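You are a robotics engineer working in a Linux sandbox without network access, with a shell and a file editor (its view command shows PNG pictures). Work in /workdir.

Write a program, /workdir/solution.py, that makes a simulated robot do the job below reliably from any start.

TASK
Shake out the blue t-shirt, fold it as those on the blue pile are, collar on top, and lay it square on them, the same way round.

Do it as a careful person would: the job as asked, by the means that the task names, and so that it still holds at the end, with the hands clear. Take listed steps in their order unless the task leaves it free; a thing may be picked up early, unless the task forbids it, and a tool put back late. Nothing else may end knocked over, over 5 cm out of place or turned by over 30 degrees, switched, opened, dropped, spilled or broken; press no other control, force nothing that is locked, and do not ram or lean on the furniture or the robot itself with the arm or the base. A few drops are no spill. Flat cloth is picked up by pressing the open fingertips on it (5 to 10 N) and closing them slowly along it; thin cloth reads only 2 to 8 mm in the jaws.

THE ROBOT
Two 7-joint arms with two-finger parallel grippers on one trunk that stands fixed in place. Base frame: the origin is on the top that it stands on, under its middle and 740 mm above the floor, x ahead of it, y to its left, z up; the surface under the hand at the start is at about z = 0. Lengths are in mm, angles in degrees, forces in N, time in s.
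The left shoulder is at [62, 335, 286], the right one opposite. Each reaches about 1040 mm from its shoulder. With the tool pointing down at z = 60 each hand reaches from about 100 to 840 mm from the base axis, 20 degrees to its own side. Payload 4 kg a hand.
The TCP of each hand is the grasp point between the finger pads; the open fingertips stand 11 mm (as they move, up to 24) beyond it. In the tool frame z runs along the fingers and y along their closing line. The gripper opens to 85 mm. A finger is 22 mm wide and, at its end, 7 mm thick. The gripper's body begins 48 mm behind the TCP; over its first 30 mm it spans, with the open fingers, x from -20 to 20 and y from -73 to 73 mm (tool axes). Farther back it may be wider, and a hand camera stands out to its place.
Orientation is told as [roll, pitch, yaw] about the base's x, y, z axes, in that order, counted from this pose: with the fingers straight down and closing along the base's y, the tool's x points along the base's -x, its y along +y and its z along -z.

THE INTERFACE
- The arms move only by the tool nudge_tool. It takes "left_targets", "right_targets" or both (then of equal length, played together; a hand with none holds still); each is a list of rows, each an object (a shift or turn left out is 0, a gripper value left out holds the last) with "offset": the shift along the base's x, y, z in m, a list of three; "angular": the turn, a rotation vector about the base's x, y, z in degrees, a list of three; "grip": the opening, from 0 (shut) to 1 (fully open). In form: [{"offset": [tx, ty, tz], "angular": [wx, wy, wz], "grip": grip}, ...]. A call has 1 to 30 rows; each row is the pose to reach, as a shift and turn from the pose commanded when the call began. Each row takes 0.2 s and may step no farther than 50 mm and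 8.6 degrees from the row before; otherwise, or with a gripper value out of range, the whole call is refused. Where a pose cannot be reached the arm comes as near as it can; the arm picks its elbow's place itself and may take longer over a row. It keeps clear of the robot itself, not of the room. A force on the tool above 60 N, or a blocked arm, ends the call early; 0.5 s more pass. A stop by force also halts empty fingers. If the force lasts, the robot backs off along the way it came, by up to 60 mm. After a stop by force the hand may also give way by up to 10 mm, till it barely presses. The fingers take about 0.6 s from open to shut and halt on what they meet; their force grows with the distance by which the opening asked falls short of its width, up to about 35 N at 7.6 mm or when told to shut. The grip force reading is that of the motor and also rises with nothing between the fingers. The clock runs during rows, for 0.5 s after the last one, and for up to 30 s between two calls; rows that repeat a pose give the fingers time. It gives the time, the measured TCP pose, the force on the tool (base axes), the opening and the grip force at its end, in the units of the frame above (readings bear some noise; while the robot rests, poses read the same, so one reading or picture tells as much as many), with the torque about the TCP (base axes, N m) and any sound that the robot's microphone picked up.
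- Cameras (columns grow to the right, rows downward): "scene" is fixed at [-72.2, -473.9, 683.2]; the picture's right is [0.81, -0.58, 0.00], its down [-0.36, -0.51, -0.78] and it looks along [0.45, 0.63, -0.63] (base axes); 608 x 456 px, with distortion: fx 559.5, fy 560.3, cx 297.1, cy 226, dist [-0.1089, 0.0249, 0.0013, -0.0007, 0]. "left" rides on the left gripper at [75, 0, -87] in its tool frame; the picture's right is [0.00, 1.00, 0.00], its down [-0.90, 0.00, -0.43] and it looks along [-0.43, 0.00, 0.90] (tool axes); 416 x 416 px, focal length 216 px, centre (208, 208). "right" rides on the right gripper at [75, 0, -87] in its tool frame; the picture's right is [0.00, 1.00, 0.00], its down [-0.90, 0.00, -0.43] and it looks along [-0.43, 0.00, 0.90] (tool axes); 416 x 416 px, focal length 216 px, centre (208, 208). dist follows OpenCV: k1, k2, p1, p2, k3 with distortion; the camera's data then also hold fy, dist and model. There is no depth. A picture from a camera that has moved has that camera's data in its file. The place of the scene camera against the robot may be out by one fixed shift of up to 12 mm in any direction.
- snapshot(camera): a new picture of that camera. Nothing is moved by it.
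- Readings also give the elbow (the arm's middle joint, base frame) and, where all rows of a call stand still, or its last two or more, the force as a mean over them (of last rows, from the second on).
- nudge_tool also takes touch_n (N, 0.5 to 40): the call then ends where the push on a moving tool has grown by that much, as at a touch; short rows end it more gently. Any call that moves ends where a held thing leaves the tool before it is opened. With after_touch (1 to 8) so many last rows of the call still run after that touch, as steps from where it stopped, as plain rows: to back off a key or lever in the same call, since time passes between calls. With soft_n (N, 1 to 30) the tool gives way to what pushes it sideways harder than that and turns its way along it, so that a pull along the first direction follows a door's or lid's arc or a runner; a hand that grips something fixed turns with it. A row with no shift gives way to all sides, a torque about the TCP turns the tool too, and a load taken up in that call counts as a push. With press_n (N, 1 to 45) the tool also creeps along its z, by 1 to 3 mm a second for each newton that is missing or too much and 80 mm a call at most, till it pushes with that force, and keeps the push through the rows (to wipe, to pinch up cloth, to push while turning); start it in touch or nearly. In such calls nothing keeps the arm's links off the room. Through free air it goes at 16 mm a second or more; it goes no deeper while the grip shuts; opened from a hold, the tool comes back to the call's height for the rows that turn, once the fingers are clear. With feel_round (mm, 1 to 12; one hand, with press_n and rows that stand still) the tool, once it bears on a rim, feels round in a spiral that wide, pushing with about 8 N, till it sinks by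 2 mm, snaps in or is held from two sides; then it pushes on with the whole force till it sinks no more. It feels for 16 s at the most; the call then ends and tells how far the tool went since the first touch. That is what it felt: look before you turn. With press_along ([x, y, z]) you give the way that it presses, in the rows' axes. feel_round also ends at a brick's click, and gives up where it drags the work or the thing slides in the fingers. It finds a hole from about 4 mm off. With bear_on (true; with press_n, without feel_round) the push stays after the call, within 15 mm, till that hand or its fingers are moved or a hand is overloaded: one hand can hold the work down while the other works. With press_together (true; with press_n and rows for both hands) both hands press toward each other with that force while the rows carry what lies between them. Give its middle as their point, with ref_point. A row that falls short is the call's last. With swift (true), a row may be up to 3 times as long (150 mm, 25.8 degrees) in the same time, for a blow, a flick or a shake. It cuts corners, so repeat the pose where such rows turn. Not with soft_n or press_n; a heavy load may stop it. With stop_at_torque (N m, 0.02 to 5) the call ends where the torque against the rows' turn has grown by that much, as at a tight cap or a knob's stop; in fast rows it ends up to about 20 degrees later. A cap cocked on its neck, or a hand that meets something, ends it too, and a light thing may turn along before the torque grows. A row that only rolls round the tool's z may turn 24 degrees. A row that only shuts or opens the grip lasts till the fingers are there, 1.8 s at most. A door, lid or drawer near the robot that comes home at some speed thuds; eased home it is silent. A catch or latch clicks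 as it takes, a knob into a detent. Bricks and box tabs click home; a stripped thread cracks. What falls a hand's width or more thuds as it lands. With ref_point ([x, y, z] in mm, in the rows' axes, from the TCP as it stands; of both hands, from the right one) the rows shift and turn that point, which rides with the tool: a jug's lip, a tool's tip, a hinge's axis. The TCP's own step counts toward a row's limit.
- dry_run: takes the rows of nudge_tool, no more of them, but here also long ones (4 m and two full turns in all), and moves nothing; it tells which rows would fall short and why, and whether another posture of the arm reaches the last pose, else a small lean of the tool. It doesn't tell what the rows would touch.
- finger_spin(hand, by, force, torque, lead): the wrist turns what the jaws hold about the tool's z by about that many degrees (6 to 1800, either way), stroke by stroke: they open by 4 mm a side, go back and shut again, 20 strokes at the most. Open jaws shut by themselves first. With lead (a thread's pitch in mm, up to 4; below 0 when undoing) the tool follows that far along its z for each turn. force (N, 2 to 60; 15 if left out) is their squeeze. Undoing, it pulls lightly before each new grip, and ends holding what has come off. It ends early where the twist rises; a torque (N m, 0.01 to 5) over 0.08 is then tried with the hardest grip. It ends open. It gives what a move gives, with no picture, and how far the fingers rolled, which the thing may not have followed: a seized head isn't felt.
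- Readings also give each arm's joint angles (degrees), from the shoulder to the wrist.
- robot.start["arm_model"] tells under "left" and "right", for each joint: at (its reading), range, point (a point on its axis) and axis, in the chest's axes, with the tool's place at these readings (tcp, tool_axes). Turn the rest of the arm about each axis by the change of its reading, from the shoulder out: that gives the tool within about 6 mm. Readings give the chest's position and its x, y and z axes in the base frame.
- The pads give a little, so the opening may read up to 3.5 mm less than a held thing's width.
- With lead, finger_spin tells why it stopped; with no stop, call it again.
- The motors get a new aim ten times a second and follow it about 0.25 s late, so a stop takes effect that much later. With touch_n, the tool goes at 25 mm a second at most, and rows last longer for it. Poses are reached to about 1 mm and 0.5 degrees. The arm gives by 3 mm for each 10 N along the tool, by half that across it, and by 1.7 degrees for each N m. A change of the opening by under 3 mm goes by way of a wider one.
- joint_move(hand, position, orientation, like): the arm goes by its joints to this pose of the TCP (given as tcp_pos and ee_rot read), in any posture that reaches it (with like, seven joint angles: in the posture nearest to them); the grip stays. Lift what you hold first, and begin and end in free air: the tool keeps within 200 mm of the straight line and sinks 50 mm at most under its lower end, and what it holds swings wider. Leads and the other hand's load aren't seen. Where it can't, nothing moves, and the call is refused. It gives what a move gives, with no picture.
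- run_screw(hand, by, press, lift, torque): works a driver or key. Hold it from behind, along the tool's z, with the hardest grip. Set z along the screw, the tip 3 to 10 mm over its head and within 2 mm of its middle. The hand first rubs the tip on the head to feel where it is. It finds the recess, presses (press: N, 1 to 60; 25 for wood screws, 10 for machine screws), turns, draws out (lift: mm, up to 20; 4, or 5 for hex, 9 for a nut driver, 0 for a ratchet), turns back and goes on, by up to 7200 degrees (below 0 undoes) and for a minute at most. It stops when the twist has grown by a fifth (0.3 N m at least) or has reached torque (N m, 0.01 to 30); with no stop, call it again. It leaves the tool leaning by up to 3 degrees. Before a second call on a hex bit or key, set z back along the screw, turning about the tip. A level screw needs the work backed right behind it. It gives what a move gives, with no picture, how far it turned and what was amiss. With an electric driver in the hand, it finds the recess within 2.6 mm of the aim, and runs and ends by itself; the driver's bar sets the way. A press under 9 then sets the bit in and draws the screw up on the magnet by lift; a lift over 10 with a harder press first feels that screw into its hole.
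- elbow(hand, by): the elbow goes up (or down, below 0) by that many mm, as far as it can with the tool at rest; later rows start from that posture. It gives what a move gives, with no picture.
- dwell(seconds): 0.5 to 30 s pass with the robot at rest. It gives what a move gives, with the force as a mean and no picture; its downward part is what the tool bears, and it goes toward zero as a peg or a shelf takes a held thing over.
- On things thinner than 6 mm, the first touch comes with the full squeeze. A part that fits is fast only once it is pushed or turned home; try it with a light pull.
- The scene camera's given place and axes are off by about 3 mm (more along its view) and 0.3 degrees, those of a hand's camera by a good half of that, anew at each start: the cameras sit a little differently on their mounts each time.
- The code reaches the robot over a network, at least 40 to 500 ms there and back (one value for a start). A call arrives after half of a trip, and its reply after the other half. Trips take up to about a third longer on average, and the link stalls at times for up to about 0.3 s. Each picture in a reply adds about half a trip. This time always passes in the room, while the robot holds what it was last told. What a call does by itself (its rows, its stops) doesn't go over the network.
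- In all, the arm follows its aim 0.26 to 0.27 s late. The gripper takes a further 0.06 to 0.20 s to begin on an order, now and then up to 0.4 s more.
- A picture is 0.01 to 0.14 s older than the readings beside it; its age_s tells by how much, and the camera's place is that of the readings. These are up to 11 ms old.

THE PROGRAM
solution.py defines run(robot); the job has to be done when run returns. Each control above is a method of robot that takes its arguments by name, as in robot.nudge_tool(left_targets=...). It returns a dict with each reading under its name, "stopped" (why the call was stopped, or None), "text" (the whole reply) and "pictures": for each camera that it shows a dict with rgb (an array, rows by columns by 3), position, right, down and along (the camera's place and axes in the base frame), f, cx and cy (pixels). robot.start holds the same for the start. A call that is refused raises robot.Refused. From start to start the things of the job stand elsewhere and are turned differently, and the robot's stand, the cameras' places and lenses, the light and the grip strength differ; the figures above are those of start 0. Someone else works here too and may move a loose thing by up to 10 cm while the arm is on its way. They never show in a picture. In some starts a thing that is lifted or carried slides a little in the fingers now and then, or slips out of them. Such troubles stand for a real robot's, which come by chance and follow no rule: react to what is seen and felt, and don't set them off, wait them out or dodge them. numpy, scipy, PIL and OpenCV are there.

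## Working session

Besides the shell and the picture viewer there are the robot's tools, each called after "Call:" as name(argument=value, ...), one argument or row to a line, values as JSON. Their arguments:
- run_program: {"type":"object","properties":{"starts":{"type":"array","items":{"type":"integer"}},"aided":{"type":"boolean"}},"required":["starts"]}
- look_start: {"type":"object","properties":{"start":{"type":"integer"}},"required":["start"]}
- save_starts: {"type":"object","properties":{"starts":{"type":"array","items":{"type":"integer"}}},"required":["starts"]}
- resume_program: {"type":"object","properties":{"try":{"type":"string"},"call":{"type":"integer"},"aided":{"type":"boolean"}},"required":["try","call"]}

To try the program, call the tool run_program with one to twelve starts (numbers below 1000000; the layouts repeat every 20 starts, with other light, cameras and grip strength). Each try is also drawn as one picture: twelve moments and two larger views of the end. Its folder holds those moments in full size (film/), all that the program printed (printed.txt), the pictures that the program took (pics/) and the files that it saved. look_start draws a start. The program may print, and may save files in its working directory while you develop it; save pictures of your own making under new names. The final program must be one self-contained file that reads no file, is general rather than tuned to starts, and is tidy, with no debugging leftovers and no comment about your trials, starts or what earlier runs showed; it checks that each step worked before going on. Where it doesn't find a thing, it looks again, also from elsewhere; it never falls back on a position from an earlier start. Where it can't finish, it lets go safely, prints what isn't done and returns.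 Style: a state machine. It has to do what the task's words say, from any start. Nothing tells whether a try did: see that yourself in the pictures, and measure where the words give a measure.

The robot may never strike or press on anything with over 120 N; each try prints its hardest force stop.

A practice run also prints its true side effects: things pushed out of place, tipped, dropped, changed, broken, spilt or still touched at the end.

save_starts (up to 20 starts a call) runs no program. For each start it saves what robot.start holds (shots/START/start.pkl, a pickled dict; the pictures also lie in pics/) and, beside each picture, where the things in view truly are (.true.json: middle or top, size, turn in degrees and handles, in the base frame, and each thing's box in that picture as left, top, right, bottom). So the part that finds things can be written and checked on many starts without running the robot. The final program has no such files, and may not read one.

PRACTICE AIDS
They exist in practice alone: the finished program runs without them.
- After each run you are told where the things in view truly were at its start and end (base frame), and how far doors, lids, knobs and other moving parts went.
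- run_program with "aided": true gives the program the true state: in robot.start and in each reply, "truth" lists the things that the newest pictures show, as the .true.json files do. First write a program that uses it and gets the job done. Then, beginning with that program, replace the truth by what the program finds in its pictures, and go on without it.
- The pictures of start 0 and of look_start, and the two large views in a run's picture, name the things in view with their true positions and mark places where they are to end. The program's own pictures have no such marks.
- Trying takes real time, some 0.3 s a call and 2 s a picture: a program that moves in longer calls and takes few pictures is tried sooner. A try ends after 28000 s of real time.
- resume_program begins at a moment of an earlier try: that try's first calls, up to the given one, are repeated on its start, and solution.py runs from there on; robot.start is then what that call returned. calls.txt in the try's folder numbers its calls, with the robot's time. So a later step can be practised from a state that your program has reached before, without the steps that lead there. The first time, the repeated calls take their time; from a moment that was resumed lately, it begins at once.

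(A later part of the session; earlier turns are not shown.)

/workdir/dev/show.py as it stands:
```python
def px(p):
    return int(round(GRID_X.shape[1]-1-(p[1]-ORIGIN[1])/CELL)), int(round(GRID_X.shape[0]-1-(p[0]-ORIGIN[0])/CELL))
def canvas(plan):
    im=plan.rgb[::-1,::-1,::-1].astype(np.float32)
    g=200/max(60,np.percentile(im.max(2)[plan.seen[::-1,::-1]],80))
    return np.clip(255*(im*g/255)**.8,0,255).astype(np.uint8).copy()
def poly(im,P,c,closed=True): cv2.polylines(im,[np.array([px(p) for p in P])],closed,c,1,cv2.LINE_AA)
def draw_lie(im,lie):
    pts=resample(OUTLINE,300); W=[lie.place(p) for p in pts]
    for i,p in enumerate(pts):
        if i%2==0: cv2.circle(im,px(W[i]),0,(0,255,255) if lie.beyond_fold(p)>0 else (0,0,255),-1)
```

View /workdir/pics/m.jpg

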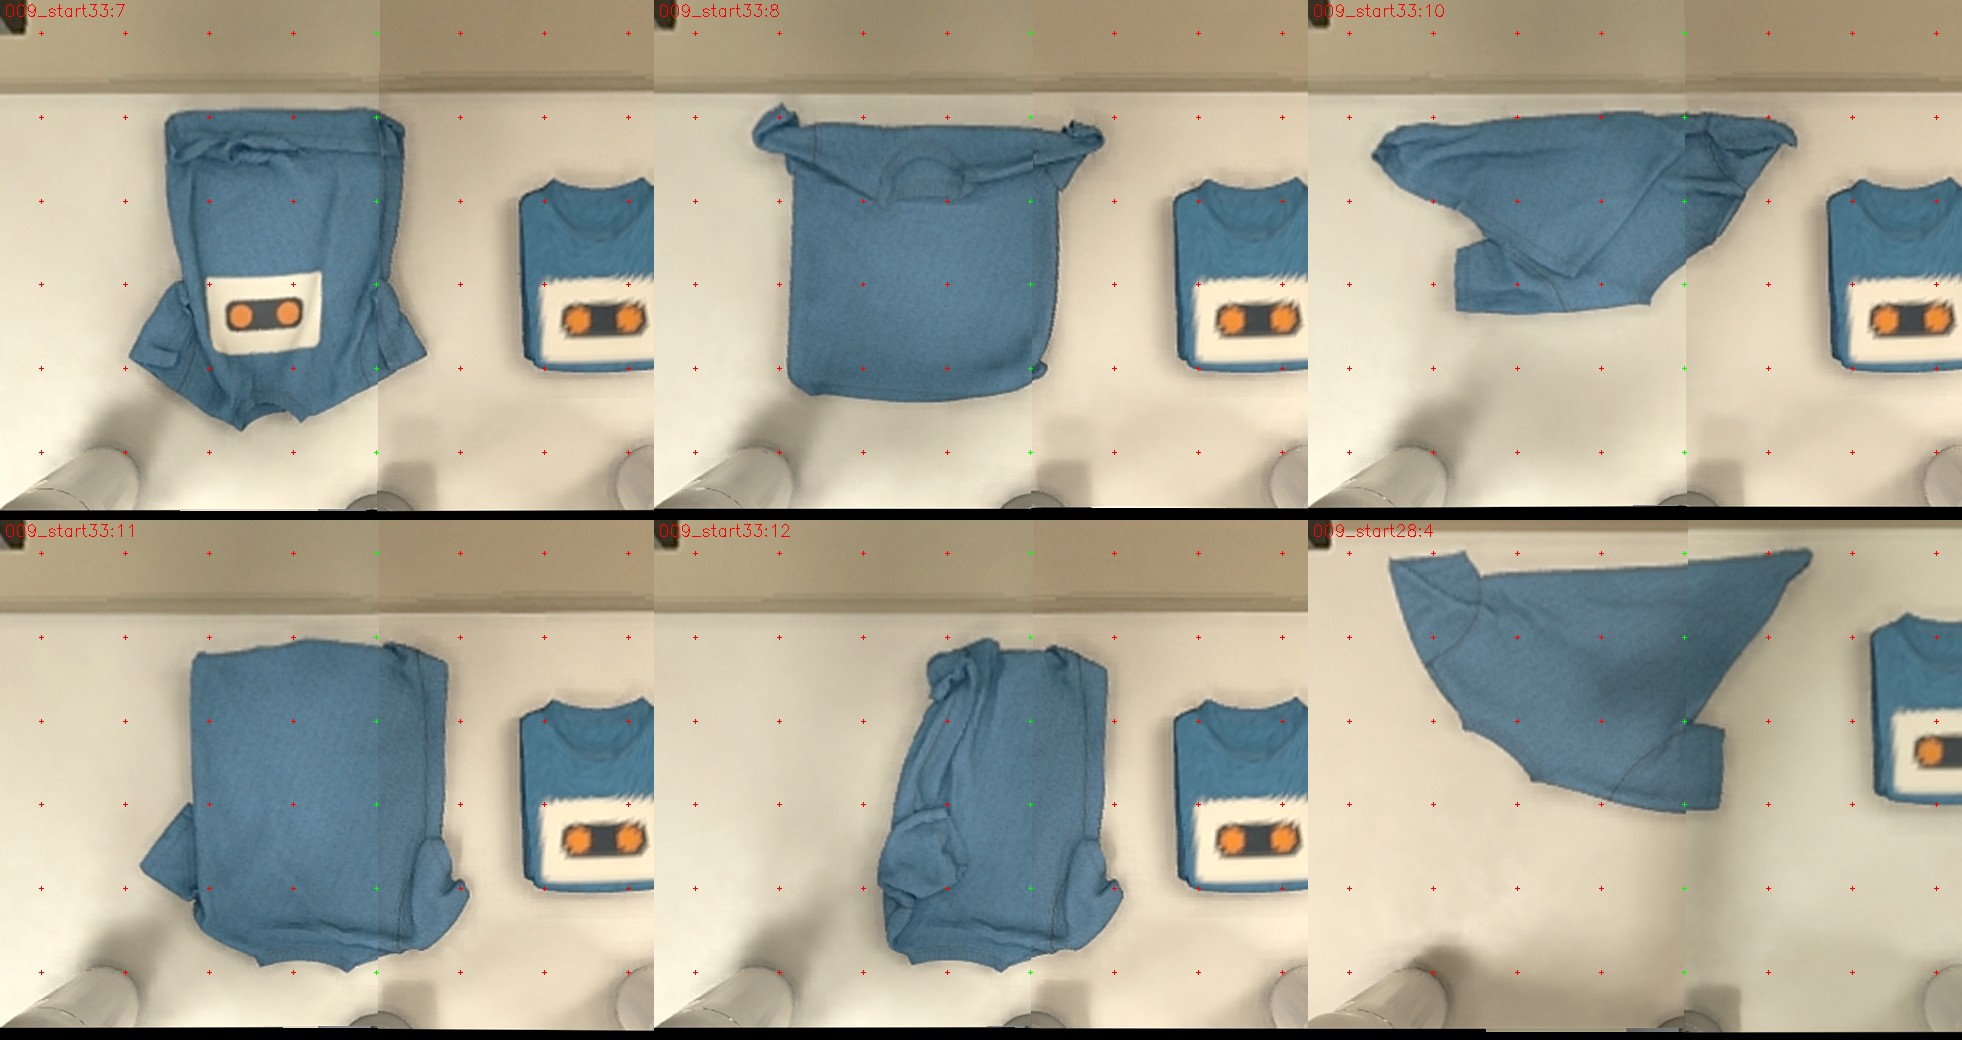

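```bash
cd /workdir && ls && wc -l src/*.py dev/*.py && cat mk.sh && cat src/p0_head.py src/p1_motion.py
```

```text
__pycache__
dev
fake
mk.sh
pics
runs
shots
solution.py
src
src_v1
start0
   44 src/p0_head.py
  231 src/p1_motion.py
  336 src/p2_vision.py
  520 src/p3_task.py
   23 dev/big.py
   46 dev/collar_try.py
   15 dev/e1.py
   25 dev/e2.py
   53 dev/e3.py
   80 dev/fake.py
   23 dev/geo.py
   15 dev/grid.py
   17 dev/hangs.py
   94 dev/hook.py
   45 dev/kin.py
  178 dev/lib.py
   13 dev/mont.py
   11 dev/show.py
   14 dev/t1.py
    8 dev/t2.py
    2 dev/v0.py
   10 dev/v1.py
   46 dev/v2.py
   29 dev/zoom.py
 1878 total
#!/bin/bash
cd /workdir
if [ -z "$1" ]; then cat src/p0_head.py src/p1_motion.py src/p2_vision.py src/p3_task.py > solution.py
else cat src/p0_head.py src/p1_motion.py src/p2_vision.py src/p3_task.py dev/show.py dev/$1.py dev/hook.py > solution.py; fi
python -m py_compile solution.py; date
"""Shake out the t-shirt, fold it like those on the pile and lay it on them.

Lengths are in mm and angles in degrees, in the base frame.
"""
import itertools

import cv2
import numpy as np
from scipy.spatial.transform import Rotation

cv2.setNumThreads(1)

HANDS = ('left', 'right')
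SIDE = {'left': 1, 'right': -1}


def other(hand):
    return 'right' if hand == 'left' else 'left'


def length(v):
    return float(np.linalg.norm(v))


def unit(v):
    return np.asarray(v, float) / (length(v) + 1e-9)


def perp(v):
    return np.array([-v[1], v[0]])


def heading(v):
    return float(np.degrees(np.arctan2(v[1], v[0])))


def direction(angle):
    return np.array([np.cos(np.radians(angle)), np.sin(np.radians(angle))])


def wrap(angle, period=360):
    return (angle + period / 2) % period - period / 2


# ---------------------------------------------------------------- moving
# A pose is [x, y, z of the fingertips, lean toward x, lean toward y, yaw].

TIP = 23.0
TOOL_AT_HOME = np.diag([-1.0, 1.0, -1.0])
UPPER_ARM, FOREARM = 421.0, 314.0
EASY_JOINTS = [0, 0, -25, 88, 0, 95, 140]

# Balls (x, y, z, radius) that cover a hand, in its tool frame, and the robot's middle pole.
HAND_BALLS = np.array([
    [0, 18, 0, 16], [0, -18, 0, 16], [0, 34, -45, 28], [0, -34, -45, 28], [0, 28, -85, 36],
    [0, -28, -85, 36], [0, 0, -130, 44], [82, 0, -95, 26], [-48, 0, -135, 24], [52, 22, -185, 26],
    [52, -22, -185, 26], [0, 0, -180, 46], [0, 0, -240, 48], [0, 0, -310, 58]], float)
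POLE_BALLS = np.array([[0, 0, z, 22] for z in range(120, 900, 40)]
                      + [[x, 0, 85, 32] for x in (-40, 0, 46)] + [[0, 0, 30, 46]], float)
LEANS = np.array([lean for lean in itertools.product(range(-50, 51, 10), repeat=2) if length(lean) < 52])


class Mishap(Exception):
    """A step did not go as planned."""


def orientation(pose):
    lean = np.stack([-pose[..., 4], pose[..., 3], 0 * pose[..., 3]], -1)
    return (Rotation.from_rotvec(lean, degrees=True)
            * Rotation.from_rotvec(pose[..., 5:] * [0, 0, 1], degrees=True))


def tcp(pose):
    return pose[..., :3] + orientation(pose).apply([0, 0, TIP])


def gaps(first, second):
    """The least gap between each set of balls in first and each set in second."""
    a, b = first.reshape(-1, 4).astype(np.float32), second.reshape(-1, 4).astype(np.float32)
    square = (a[:, :3] ** 2).sum(1)[:, None] + (b[:, :3] ** 2).sum(1) - 2 * a[:, :3] @ b[:, :3].T
    gap = np.sqrt(np.maximum(square, 0)) - a[:, 3:] - b[:, 3]
    return gap.reshape(len(first), first.shape[1], -1).min(1).reshape(len(first), len(second), -1).min(2)


def arm_balls(hand, poses, wall):
    """Balls that cover an arm, elbow up, at each pose, and the room that it has there."""
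    axes = orientation(poses).as_matrix() @ TOOL_AT_HOME
    tool = tcp(poses)[:, None] + np.einsum('nij,kj->nki', axes, HAND_BALLS[:, :3])
    shoulder, wrist = np.array([60.0, SIDE[hand] * 332, 286]), tool[:, -1]
    span = np.linalg.norm(wrist - shoulder, axis=1, keepdims=True)
    out = (wrist - shoulder) / span
    up = [0, 0, 1] - out * out[:, 2:]
    up /= np.linalg.norm(up, axis=1, keepdims=True) + 1e-9
    along = np.clip((UPPER_ARM ** 2 - FOREARM ** 2 + span ** 2) / (2 * span), -UPPER_ARM, UPPER_ARM)
    elbow = shoulder + out * along + up * np.sqrt(UPPER_ARM ** 2 - along ** 2)
    links = ([wrist + (elbow - wrist) * t for t in (0.25, 0.5, 0.75, 1)]
             + [elbow + (shoulder - elbow) * t for t in (0.2, 0.4, 0.6, 0.8, 1)]
             + [0 * elbow + shoulder - [0, 0, drop] for drop in (86, 166, 246)])
    centres = np.concatenate([tool, np.stack(links, 1)], 1)
    radii = np.r_[HAND_BALLS[:, 3], 52, 52, 52, 64, [58] * 5, [50] * 3]
    balls = np.concatenate([centres, np.broadcast_to(radii[:, None], centres.shape[:2] + (1,))], 2)
    bend = np.degrees(np.arccos(np.clip(((wrist - elbow) * axes[:, :, 2]).sum(1) / FOREARM, -1, 1)))
    roll = 180 + SIDE[hand] * (np.degrees(np.arctan2(out[:, 1], out[:, 0])) - poses[:, 5])
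    tool_balls = balls[:, :len(HAND_BALLS)]
    room = np.min([span[:, 0] - 252, 722 - span[:, 0], 3 * (115 - bend), 195 - roll, roll + 125,
                   wall - (centres[..., 0] + radii).max(1),
                   (tool_balls[:, 2:, 2] - tool_balls[:, 2:, 3]).min(1) + 10,
                   gaps(balls, POLE_BALLS[None])[:, 0], gaps(tool_balls, balls[:1, -4:])[:, 0]], 0)
    return balls, room


def tightness(room):
    return np.maximum(22 - room, 0) / 10 + np.maximum(6 - room, 0)


class Route:
    """A list of poses for both hands, with its cost and the least room along it."""

    def __init__(self, start, wall):
        self.last, self.wall = dict(start), wall
        self.steps, self.cost, self.room = [], 0.0, np.inf

    def add(self, spots, level=False):
        """Go on to spots (hand: x, y, z, yaw), each hand leaning so as to have room.

        With level, both fingertips of a hand are to stand at one height.
        """
        choices = []
        for hand in HANDS:
            poses, cost = self.last[hand][None], np.zeros(1)
            if hand in spots:
                x, y, z, yaw = spots[hand]
                leans = np.outer(range(-49, 50, 7), direction(yaw)) if level else LEANS
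                poses = np.c_[np.tile([x, y, z], (len(leans), 1)), leans, np.full(len(leans), yaw)]
                change = 0 if level else ((leans - self.last[hand][3:5]) ** 2).sum(1)
                cost = ((leans ** 2).sum(1) + change) / 25 ** 2
            balls, room = arm_balls(hand, poses, self.wall)
            if hand not in spots:
                room = np.full(1, np.inf)
            cost = cost + tightness(room)
            keep = np.argsort(cost)[:28]
            choices.append((poses[keep], balls[keep], room[keep], cost[keep]))
        left, right = choices
        between = gaps(left[1], right[1]) - 8
        total = left[3][:, None] + right[3] + tightness(between)
        i, j = np.unravel_index(np.argmin(total), total.shape)
        self.last = {'left': left[0][i], 'right': right[0][j]}
        self.steps.append({hand: self.last[hand] for hand in spots})
        self.cost += total[i, j]
        self.room = min(self.room, left[2][i], right[2][j], between[i, j])
        return self

    def extend(self, way):
        for spots in way:
            self.add(spots)
        return self


class Arms:
    """Moves both hands and keeps their poses."""

    def __init__(self, robot):
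        self.robot = robot
        self.wall = np.inf
        self.pose = {hand: np.zeros(6) for hand in HANDS}
        self.read(robot.start)

    def read(self, reply):
        self.reply = reply
        for hand in HANDS:
            turn = Rotation.from_euler('xyz', reply[hand + '_ee_rot'], degrees=True)
            up = turn.apply([0, 0, 1])
            lean = unit(up[:2]) * np.degrees(np.arccos(np.clip(up[2], -1, 1)))
            yaw = heading((orientation(np.r_[0, 0, 0, lean, 0]).inv() * turn).apply([1, 0, 0]))
            before = self.pose[hand][5]
            self.pose[hand] = np.r_[reply[hand + '_tcp_pos'] - TIP * up, lean, before + wrap(yaw - before)]

    def holds(self, hand):
        return 0.8 < self.reply[hand + '_opening'] < 24

    def play(self, rows, grips=None, may_stop=False, **options):
        """One call. rows is a list of {hand: pose}, grips a list of openings in mm."""
        targets = {}
        for hand in rows[0]:
            poses = np.array([row[hand] for row in rows])
            shifts = (tcp(poses) - tcp(self.pose[hand])) / 1000
            turns = (orientation(poses) * orientation(self.pose[hand]).inv()).as_rotvec(degrees=True)
            targets[hand + '_targets'] = [
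                {'offset': shift.tolist(), 'angular': turn.tolist(),
                 **({} if grips is None else {'grip': min(1.0, float(grips[k]) / 85)})}
                for k, (shift, turn) in enumerate(zip(shifts, turns))]
        self.read(self.robot.nudge_tool(**targets, **options))
        stopped = self.reply['stopped']
        if stopped and not (may_stop and 'as much as was asked' in stopped):
            raise Mishap(stopped)
        if not stopped and 'press_n' not in options:
            for hand, pose in rows[-1].items():
                miss = length(self.pose[hand][:3] - pose[:3])
                if miss > 20:
                    raise Mishap(f'the {hand} hand fell short by {miss:.0f} mm')
                if options.get('swift') and miss < 10:
                    self.pose[hand] = pose.copy()
        return bool(stopped)

    def move(self, steps, opening=None, stride=44.0, **options):
        """Go through steps, each {hand: pose}, in short rows. True if a touch ended it."""
        hands = [hand for hand in HANDS if any(hand in step for step in steps)]
        rows, now = [], {hand: self.pose[hand] for hand in hands}
        for step in steps:
            change = {hand: step.get(hand, now[hand]) - now[hand] for hand in hands}
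            count = int(max(max(length(c[:3]) / stride, length(c[3:]) / 7.0) for c in change.values())) + 1
            rows += [{hand: now[hand] + change[hand] * (k + 1) / count for hand in hands} for k in range(count)]
            now = rows[-1]
        while rows:
            turned = [max(length((row[hand] - self.pose[hand])[3:]) for hand in hands) for row in rows[:30]]
            count = next((k for k, angle in enumerate(turned) if angle > 160), len(turned))
            if self.play(rows[:count], None if opening is None else [opening] * count, **options):
                return True
            rows = rows[count:]
        return False

    def shifted(self, hands, shift):
        return {hand: self.pose[hand] + np.r_[shift, 0, 0, 0] for hand in hands}

    def room_along(self, steps):
        """The least room on the way through steps, beyond what is lacking at its two ends."""
        now, poses = dict(self.pose), {hand: [] for hand in HANDS}
        for step in steps:
            for hand in HANDS:
                poses[hand].append(np.linspace(now[hand], step.get(hand, now[hand]), 7))
            now.update(step)
        (left, left_room), (right, right_room) = (arm_balls(h, np.vstack(poses[h]), self.wall) for h in HANDS)
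        rooms = np.array([left_room, right_room, [gaps(a[None], b[None])[0, 0] - 8 for a, b in zip(left, right)]])
        return (rooms - np.minimum(np.minimum(rooms[:, :1], rooms[:, -1:]) - 10, 0)).min()

    def travel(self, goal, opening=None, then=()):
        """Take empty hands to goal by a way with room for both arms, and on through then."""
        ways = [[goal]]
        aside = {hand: parked(hand) for hand in goal}
        for hand in goal:
            rest = {h: pose for h, pose in goal.items() if h != hand}
            ways += [[{hand: goal[hand]}, rest], [{hand: aside[hand], **rest}, goal]]
            ways += [[{hand: np.r_[(self.pose[hand] + goal[hand])[:3] / 2 + [shift, 0, 60], 0, 0, goal[hand][5]]},
                      goal] for shift in (90, -90)]
        ways.append([aside, goal])
        rooms = []
        for way in ways:
            rooms.append(self.room_along(way))
            if rooms[-1] > 8:
                break
        self.move([step for step in ways[int(np.argmax(rooms))] if step] + list(then), opening)

    def unwind(self, hand):
        """Bring an empty, raised arm that has wound itself up back to an easy posture."""
        joints = self.reply[hand + '_joint angles']
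        if abs(joints[0]) < 65 and -95 < joints[2] < 25 and abs(joints[4]) < 70 and joints[6] > 0:
            return
        place = np.array([240.0, SIDE[hand] * 250, 400, 0, 0, 0])
        try:
            self.move([{hand: np.r_[place[:3], self.pose[hand][3:]]}])
        except Mishap:
            pass
        try:
            reply = self.robot.joint_move(hand=hand, position=tcp(place).tolist(), orientation=[0, 0, 0],
                                          like=EASY_JOINTS)
        except self.robot.Refused:
            return
        self.pose[hand][5] = 0
        self.read(reply)


def parked(hand):
    return np.array([390.0, SIDE[hand] * 490, 330, 0, 0, SIDE[hand] * 50])
```

```bash
cd /workdir && cat src/p2_vision.py
```

```text
# ---------------------------------------------------------------- seeing

CELL = 2.0
ORIGIN = np.array([-180.0, -580.0])
GRID_X, GRID_Y = np.meshgrid(np.arange(ORIGIN[0], 760, CELL),
                             np.arange(ORIGIN[1], 700, CELL), indexing='ij')

# The part of a hand camera's picture that the open fingers leave free.
PAST_FINGERS = cv2.fillPoly(np.zeros((416, 416), np.uint8), [np.array(
    [[1, 1], [414, 1], [414, 280], [345, 255], [320, 230], [274, 230], [274, 332],
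     [141, 332], [141, 230], [95, 230], [70, 255], [1, 280]])], 1)

# The flat shirt: u across from its middle, v down from the tips of the collar.
SLEEVE = np.array([242.0, 120.0])
HEM = np.array([151.0, 400.0])
HALF_OUTLINE = np.array([[0, 12], [30, 10], [51, 0], [135, 44], SLEEVE, [185, 198], [153, 182], HEM])
OUTLINE = np.vstack([HALF_OUTLINE, HALF_OUTLINE[:0:-1] * [-1, 1]])
SIDE_FOLD = 89.0
FOLDED = np.array([210.0, 180.0])
DOT_SPACING = 57.0
DOTS_TO_MIDDLE = 50.0


def disc(radius):
    size = 2 * int(round(radius / CELL)) + 1
    return cv2.getStructuringElement(cv2.MORPH_ELLIPSE, (size, size))


def lookup(field, points, origin=ORIGIN):
    """The values of a gridded field at points given in mm."""
    index = ((points - origin) / CELL + 0.5).astype(np.intp)
    return field[np.clip(index[..., 0], 0, field.shape[0] - 1),
                 np.clip(index[..., 1], 0, field.shape[1] - 1)]


def paint(polygon, shape=GRID_X.shape, origin=ORIGIN):
    corners = np.round((np.asarray(polygon) - origin) / CELL * 8)[:, ::-1].astype(np.int32)
    return cv2.fillPoly(np.zeros(shape, np.uint8), [corners], 1, shift=3)


def signed_distance(mask):
    """The distance to the edge of a mask, below 0 inside it."""
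    outside = cv2.distanceTransform(1 - mask, cv2.DIST_L2, 5)
    inside = cv2.distanceTransform(mask, cv2.DIST_L2, 5)
    return (outside - inside + mask - 0.5) * CELL


def resample(polygon, count):
    closed = np.vstack([polygon, polygon[:1]])
    run = np.r_[0, np.cumsum(np.linalg.norm(np.diff(closed, axis=0), axis=1))]
    at = np.linspace(0, run[-1], count, endpoint=False)
    return np.c_[np.interp(at, run, closed[:, 0]), np.interp(at, run, closed[:, 1])]


def rectangle(centre, angle, size):
    along = direction(angle)
    return np.array([centre + along * size[0] * a / 2 + perp(along) * size[1] * b / 2
                     for a, b in ((1, 1), (1, -1), (-1, -1), (-1, 1))])


def refine(errors, figures, spread, rounds):
    """The least error near the given figures, and the figures that give it."""
    random = np.random.default_rng(0)
    for k in range(rounds):
        tries = np.vstack([figures, figures + random.normal(size=(110, len(figures))) * spread * 0.72 ** k])
        found = errors(tries)
        figures = tries[np.argmin(found)]
    return float(found.min()), figures


class Plan:
    """Hand camera pictures laid onto one level plane, as seen from above."""

    def __init__(self, pictures, height):
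        blue = np.ones(GRID_X.shape, bool)
        nearest = np.full(GRID_X.shape, np.inf)
        self.rgb = np.zeros(GRID_X.shape + (3,), np.uint8)
        for picture in pictures:
            x, y, z = picture['position']
            dx, dy = (GRID_X - x).astype(np.float32), (GRID_Y - y).astype(np.float32)
            right, down, along = (dx * float(a[0]) + dy * float(a[1]) + float((height - z) * a[2])
                                  for a in (picture['right'], picture['down'], picture['along']))
            scale = float(picture['f']) / np.maximum(along, 1)
            column = right * scale + float(picture['cx'] - 0.5)
            row = down * scale + float(picture['cy'] - 0.5)
            rgb = cv2.remap(picture['rgb'], column, row, cv2.INTER_LINEAR)
            seen = cv2.remap(PAST_FINGERS, column, row, cv2.INTER_NEAREST) > 0
            blue &= (self.blueness(rgb) > 0.2) | ~seen
            distance = np.where(seen, np.hypot(dx, dy), np.inf)
            self.rgb[distance < nearest] = rgb[distance < nearest]
            nearest = np.minimum(nearest, distance)
        self.seen = np.isfinite(nearest)
        self.blue = cv2.morphologyEx((blue & self.seen).astype(np.uint8), cv2.MORPH_OPEN, disc(2))
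        red, green = self.rgb[..., 0].astype(int), self.rgb[..., 1].astype(int)
        orange = ((self.blueness(self.rgb) < -0.45) & (red > 1.55 * green)).astype(np.uint8)
        _, _, stats, centres = cv2.connectedComponentsWithStats(cv2.morphologyEx(orange, cv2.MORPH_OPEN, disc(6)))
        self.dots = [centre[::-1] * CELL + ORIGIN for centre, stat in zip(centres[1:], stats[1:])
                     if max(stat[2:4]) * CELL < 42]

    @staticmethod
    def blueness(rgb):
        soft = cv2.GaussianBlur(rgb.astype(np.float32), (0, 0), 0.7)
        return (soft[..., 2] - soft[..., 0]) / (soft[..., 2] + soft[..., 0] + 12)

    def cloth(self):
        """Blue cloth together with its print."""
        near_print = np.zeros(GRID_X.shape, bool)
        for x, y in self.dots:
            near_print |= (GRID_X - x) ** 2 + (GRID_Y - y) ** 2 < 55 ** 2
        bridged = cv2.morphologyEx(self.blue, cv2.MORPH_CLOSE, np.ones((51, 51), np.uint8))
        joined = cv2.morphologyEx(self.blue | bridged & near_print, cv2.MORPH_CLOSE, disc(2))
        outlines, _ = cv2.findContours(joined, cv2.RETR_EXTERNAL, cv2.CHAIN_APPROX_SIMPLE)
        return cv2.drawContours(np.zeros_like(joined), outlines, -1, 1, -1)

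    def wall(self):
        """The x of the dark line where the table meets the wall."""
        light = np.log(cv2.GaussianBlur(self.rgb.sum(2).astype(np.float32), (0, 0), 1) + 10)
        usable = cv2.erode((self.seen & (self.blue == 0)).astype(np.uint8), disc(8)) > 0
        usable = (usable & (np.abs(GRID_Y - 80) < 330))[2:-2]
        drop = light[:-4] - light[4:]
        xs = GRID_X[2:-2, 0]
        steps = np.array([np.median(d[u]) if x > 380 and u.sum() > 50 else 0
                          for x, d, u in zip(xs, drop, usable)])
        if steps.max() < 0.08:
            return None
        first = int(np.argmax(steps > 0.5 * steps.max()))
        return float(xs[first + np.argmax(steps[first:first + 5])])


class Shape:
    """The largest patch of a mask."""

    def __init__(self, mask):
        outlines, _ = cv2.findContours(mask, cv2.RETR_EXTERNAL, cv2.CHAIN_APPROX_NONE)
        self.area = 0.0
        if not outlines:
            return
        outline = max(outlines, key=cv2.contourArea)
        self.mask = cv2.drawContours(np.zeros_like(mask), [outline], 0, 1, -1)
        self.area = self.mask.sum() * CELL ** 2
        self.edge = outline[:, 0, ::-1] * CELL + ORIGIN
        self.centre = np.array([GRID_X[self.mask > 0].mean(), GRID_Y[self.mask > 0].mean()])
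        self.distance = signed_distance(self.mask)
        self.hull = cv2.convexHull(self.edge.astype(np.float32))

    def corners(self, bluntest=130):
        """Outer corners as (place, inward direction, angle), the sharpest first."""
        back, ahead = (np.roll(self.edge, n, 0) - self.edge for n in (11, -11))
        back /= np.linalg.norm(back, axis=1, keepdims=True) + 1e-9
        ahead /= np.linalg.norm(ahead, axis=1, keepdims=True) + 1e-9
        angles = np.degrees(np.arccos(np.clip((back * ahead).sum(1), -1, 1)))
        found = []
        for i in np.argsort(angles):
            if angles[i] > bluntest:
                break
            place, inward = self.edge[i], unit(back[i] + ahead[i])
            if (lookup(self.mask, place + 8 * inward) and all(length(place - f[0]) > 25 for f in found)
                    and cv2.pointPolygonTest(self.hull, tuple(place), True) < 15):
                found.append((place, inward, angles[i]))
        return found

    def outermost(self, toward, near=None, radius=np.inf):
        """The point of the edge that lies farthest in a direction."""
        edge = self.edge if near is None else self.edge[np.linalg.norm(self.edge - near, axis=1) < radius]
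        if not len(edge):
            return None
        reach = edge @ toward
        return edge[reach > reach.max() - 3].mean(0)


TEMPLATE_ORIGIN = np.array([-400.0, -160.0])
TEMPLATE = signed_distance(paint(OUTLINE, (400, 360), TEMPLATE_ORIGIN))
TEMPLATE_EDGE = resample(OUTLINE, 70).astype(np.float32)


class Lie:
    """How the shirt lies, taken as flat but for one straight fold.

    The figures are: the angle of the fold's normal on the shirt and its distance from the
    shirt's middle; the angle on the table from the fold to the cloth; and where on the table
    the fold's point nearest to the shirt's middle lies.
    """
    MIDDLE = np.array([0.0, 200.0], np.float32)

    def __init__(self, shape):
        self.shape = shape
        self.rim = resample(shape.edge, 90).astype(np.float32)
        guesses = np.vstack([self.guesses(a, b) for a, b in self.straight_sides()])
        errors = self.errors(guesses)
        seeds = []
        for guess in guesses[np.argsort(errors)[:60]]:
            if len(seeds) < 4 and all(np.abs(guess - s) @ [0.05, 0.02, 0.1, 0, 0] > 1 for s in seeds):
                seeds.append(guess)
        self.error, self.figures = min((refine(self.errors, s, [5, 12, 3, 10, 10], 9) for s in seeds),
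                                       key=lambda r: r[0])

    def straight_sides(self):
        corners = cv2.approxPolyDP(self.shape.hull, 14, True)[:, 0]
        sides = sorted(zip(corners, np.roll(corners, -1, 0)), key=lambda s: -length(s[0] - s[1]))
        return sides[:3]

    def guesses(self, a, b):
        inward = unit(perp(b - a))
        inward *= np.sign(inward @ (self.shape.centre - a))
        along = perp(inward)
        depth, span = self.rim @ inward, self.rim @ along
        base = np.percentile(depth, 12)
        turn, offset = (g.ravel() for g in np.meshgrid(np.arange(0, 180, 5), np.arange(-250, 251, 12.5)))
        normal = direction(turn).T
        own_span = (OUTLINE - self.MIDDLE) @ perp(normal.T)
        own_depth = np.abs((OUTLINE - self.MIDDLE) @ normal.T - offset).max(0)
        likely = np.argsort(np.abs(own_depth - (depth.max() - base) - 5)
                            + 0.4 * np.abs(np.ptp(own_span, axis=0) - np.ptp(span) - 15))[:220]
        shift = (span.max() + span.min() - own_span.max(0) - own_span.min(0))[likely] / 2
        return np.vstack([np.c_[turn[likely], offset[likely], np.full(len(likely), heading(inward)),
                                base * inward + np.outer(shift + extra, along)] for extra in (-22, 0, 22)])

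    def errors(self, figures):
        """For many sets of figures, how far the outline that they give is from the one seen."""
        figures = figures.astype(np.float32)
        normal, inward = (direction(figures[:, k]).T[:, None] for k in (0, 2))
        crease, along = normal[..., ::-1] * np.float32([-1, 1]), inward[..., ::-1] * np.float32([-1, 1])
        offset, foot = figures[:, 1, None, None], figures[:, None, 3:]
        depth, span = (((self.rim - foot) * axis).sum(2, keepdims=True) for axis in (inward, along))
        halves = [lookup(TEMPLATE, self.MIDDLE + span * crease + (offset + s * depth) * normal,
                         TEMPLATE_ORIGIN) for s in (1, -1)]
        missing = np.abs(np.maximum(np.minimum(*halves), -depth[..., 0]))
        own_depth, own_span = (((TEMPLATE_EDGE - self.MIDDLE) * axis).sum(2, keepdims=True)
                               for axis in (normal, crease))
        beyond = lookup(self.shape.distance, foot + own_span * along + np.abs(own_depth - offset) * inward)
        return np.minimum(missing, 30).mean(1) + np.clip(beyond, 0, 30).mean(1)

    def beyond_fold(self, point):
        """How far a point of the shirt is from the fold; the sign tells its half."""
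        return (point - self.MIDDLE) @ direction(self.figures[0]) - self.figures[1]

    def place(self, point):
        """Where a point of the shirt lies on the table."""
        inward = direction(self.figures[2])
        span = (point - self.MIDDLE) @ perp(direction(self.figures[0]))
        return self.figures[3:] + span * perp(inward) + abs(self.beyond_fold(point)) * inward

    def bareness(self, point):
        """How far a point of the shirt lies from the cloth of the other half."""
        mirrored = point - 2 * self.beyond_fold(point) * direction(self.figures[0])
        return float(lookup(TEMPLATE, mirrored, TEMPLATE_ORIGIN))


class Match:
    """The best match of a flat part of the shirt with a shape.

    The figures are the place of the collar's middle and the heading from there to the hem.
    """

    def __init__(self, shape, rim, weights, inner, guesses):
        self.shape, self.rim, self.weights, self.inner = shape, rim, weights, inner
        self.error, figures = min((refine(self.errors, guess, [6, 6, 3], 8)
                                   for guess in guesses[np.argsort(self.errors(guesses))[:10:2]]), key=lambda r: r[0])
        self.origin, self.down = figures[:2], direction(figures[2])
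        self.across = perp(self.down)
        self.axes = np.array([self.across, self.down])

    def errors(self, figures):
        down = direction(figures[:, 2]).T[:, None]
        across = down[..., ::-1] * [-1, 1]
        rim, inner = (lookup(self.shape.distance, figures[:, None, :2] + p[:, :1] * across + p[:, 1:] * down)
                      for p in (self.rim, self.inner))
        return np.average(np.minimum(np.abs(rim), 16), 1, self.weights) + np.clip(inner, 0, 20).mean(1)

    def place(self, point):
        return self.origin + np.asarray(point) @ self.axes

    def own(self, places):
        return (places - self.origin) @ self.axes.T

    def top(self, u):
        """The v at which the cloth begins on a line down the shirt."""
        line = np.c_[np.full(80, u), np.arange(-40, 120, 2)]
        return line[np.argmax(lookup(self.shape.mask, self.place(line))), 1]


def seam(reach):
    """Points along the neck and the shoulders."""
    us = np.arange(-reach, reach + 1, 8)
    return np.c_[us, np.interp(np.abs(us), *HALF_OUTLINE[:5].T)]


def match_collar(shape, near=None):
    edge, rim = shape.edge[::2], seam(136)
    ahead = np.stack([np.roll(edge, -n, 0) for n in range(12, 45)], 1)
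    ends = ahead[np.arange(len(edge)), np.argmax(np.linalg.norm(ahead - edge[:, None], axis=2) > 99, 1)]
    guesses = np.vstack([np.c_[(edge + ends) / 2, np.degrees(np.arctan2(*(ends - edge).T[::-1])) + turn]
                         for turn in (90, -90)])
    if near is not None:
        guesses = guesses[np.argsort(np.linalg.norm(guesses[:, :2] - near, axis=1))[:44]]
    chest = np.array(list(itertools.product(range(-90, 91, 30), (50, 90, 130))))
    return Match(shape, rim, np.where(np.abs(rim[:, 0]) < 75, 3, 1), chest, guesses)


def match_body(shape, folded=(), angles=range(0, 360, 6)):
    """Match the shirt without its sleeves; folded names the sides (1, -1) that are folded in."""
    low, high = (sign * (SIDE_FOLD + 2 if sign in folded else HEM[0]) for sign in (-1, 1))
    neck = seam(128)
    rim = np.vstack([neck[(neck[:, 0] > low) & (neck[:, 0] < high)], np.linspace([low, HEM[1]], [high, HEM[1]], 16)]
                    + [np.linspace([u, 215 if abs(u) == HEM[0] else 40], [u, 385], 16) for u in (low, high)])
    inner = np.array(list(itertools.product(np.linspace(low + 20, high - 20, 5), range(60, 381, 40))))
    guesses = np.array([[*(shape.centre - np.array([(low + high) / 2 + u, v]) @ [perp(direction(a)), direction(a)]), a]
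                        for a in angles for u in (-20, 0, 20) for v in (170, 190, 210)])
    return Match(shape, rim, np.ones(len(rim)), inner, guesses)


class Stack:
    """A folded shirt seen from above: its middle and the heading of its collar."""

    def __init__(self, centre, angle):
        self.centre, self.angle = centre, angle

    def outline(self, margin=0.0):
        return rectangle(self.centre, self.angle, FOLDED + 2 * margin)


def find_stacks(plan):
    """The folded shirts that show their print, with the collar end beyond it."""
    chest = np.array(list(itertools.product(range(65, 120, 8), range(-70, 71, 10))))
    rim = resample(rectangle(np.zeros(2), 0, (66, 118)), 40)
    stacks = []
    for a, b in itertools.permutations(plan.dots, 2):
        middle, along = (a + b) / 2, unit(perp(b - a))
        axes = np.array([along, perp(along)])
        if (abs(length(b - a) - DOT_SPACING) < 9 and lookup(plan.blue, middle + rim @ axes).mean() < 0.25
                and lookup(plan.blue | ~plan.seen, middle + chest @ axes).mean() > 0.8
                and lookup(plan.blue, middle - chest @ axes).mean() < 0.6):
            stacks.append(Stack(middle + DOTS_TO_MIDDLE * along, heading(along)))
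    return stacks
```

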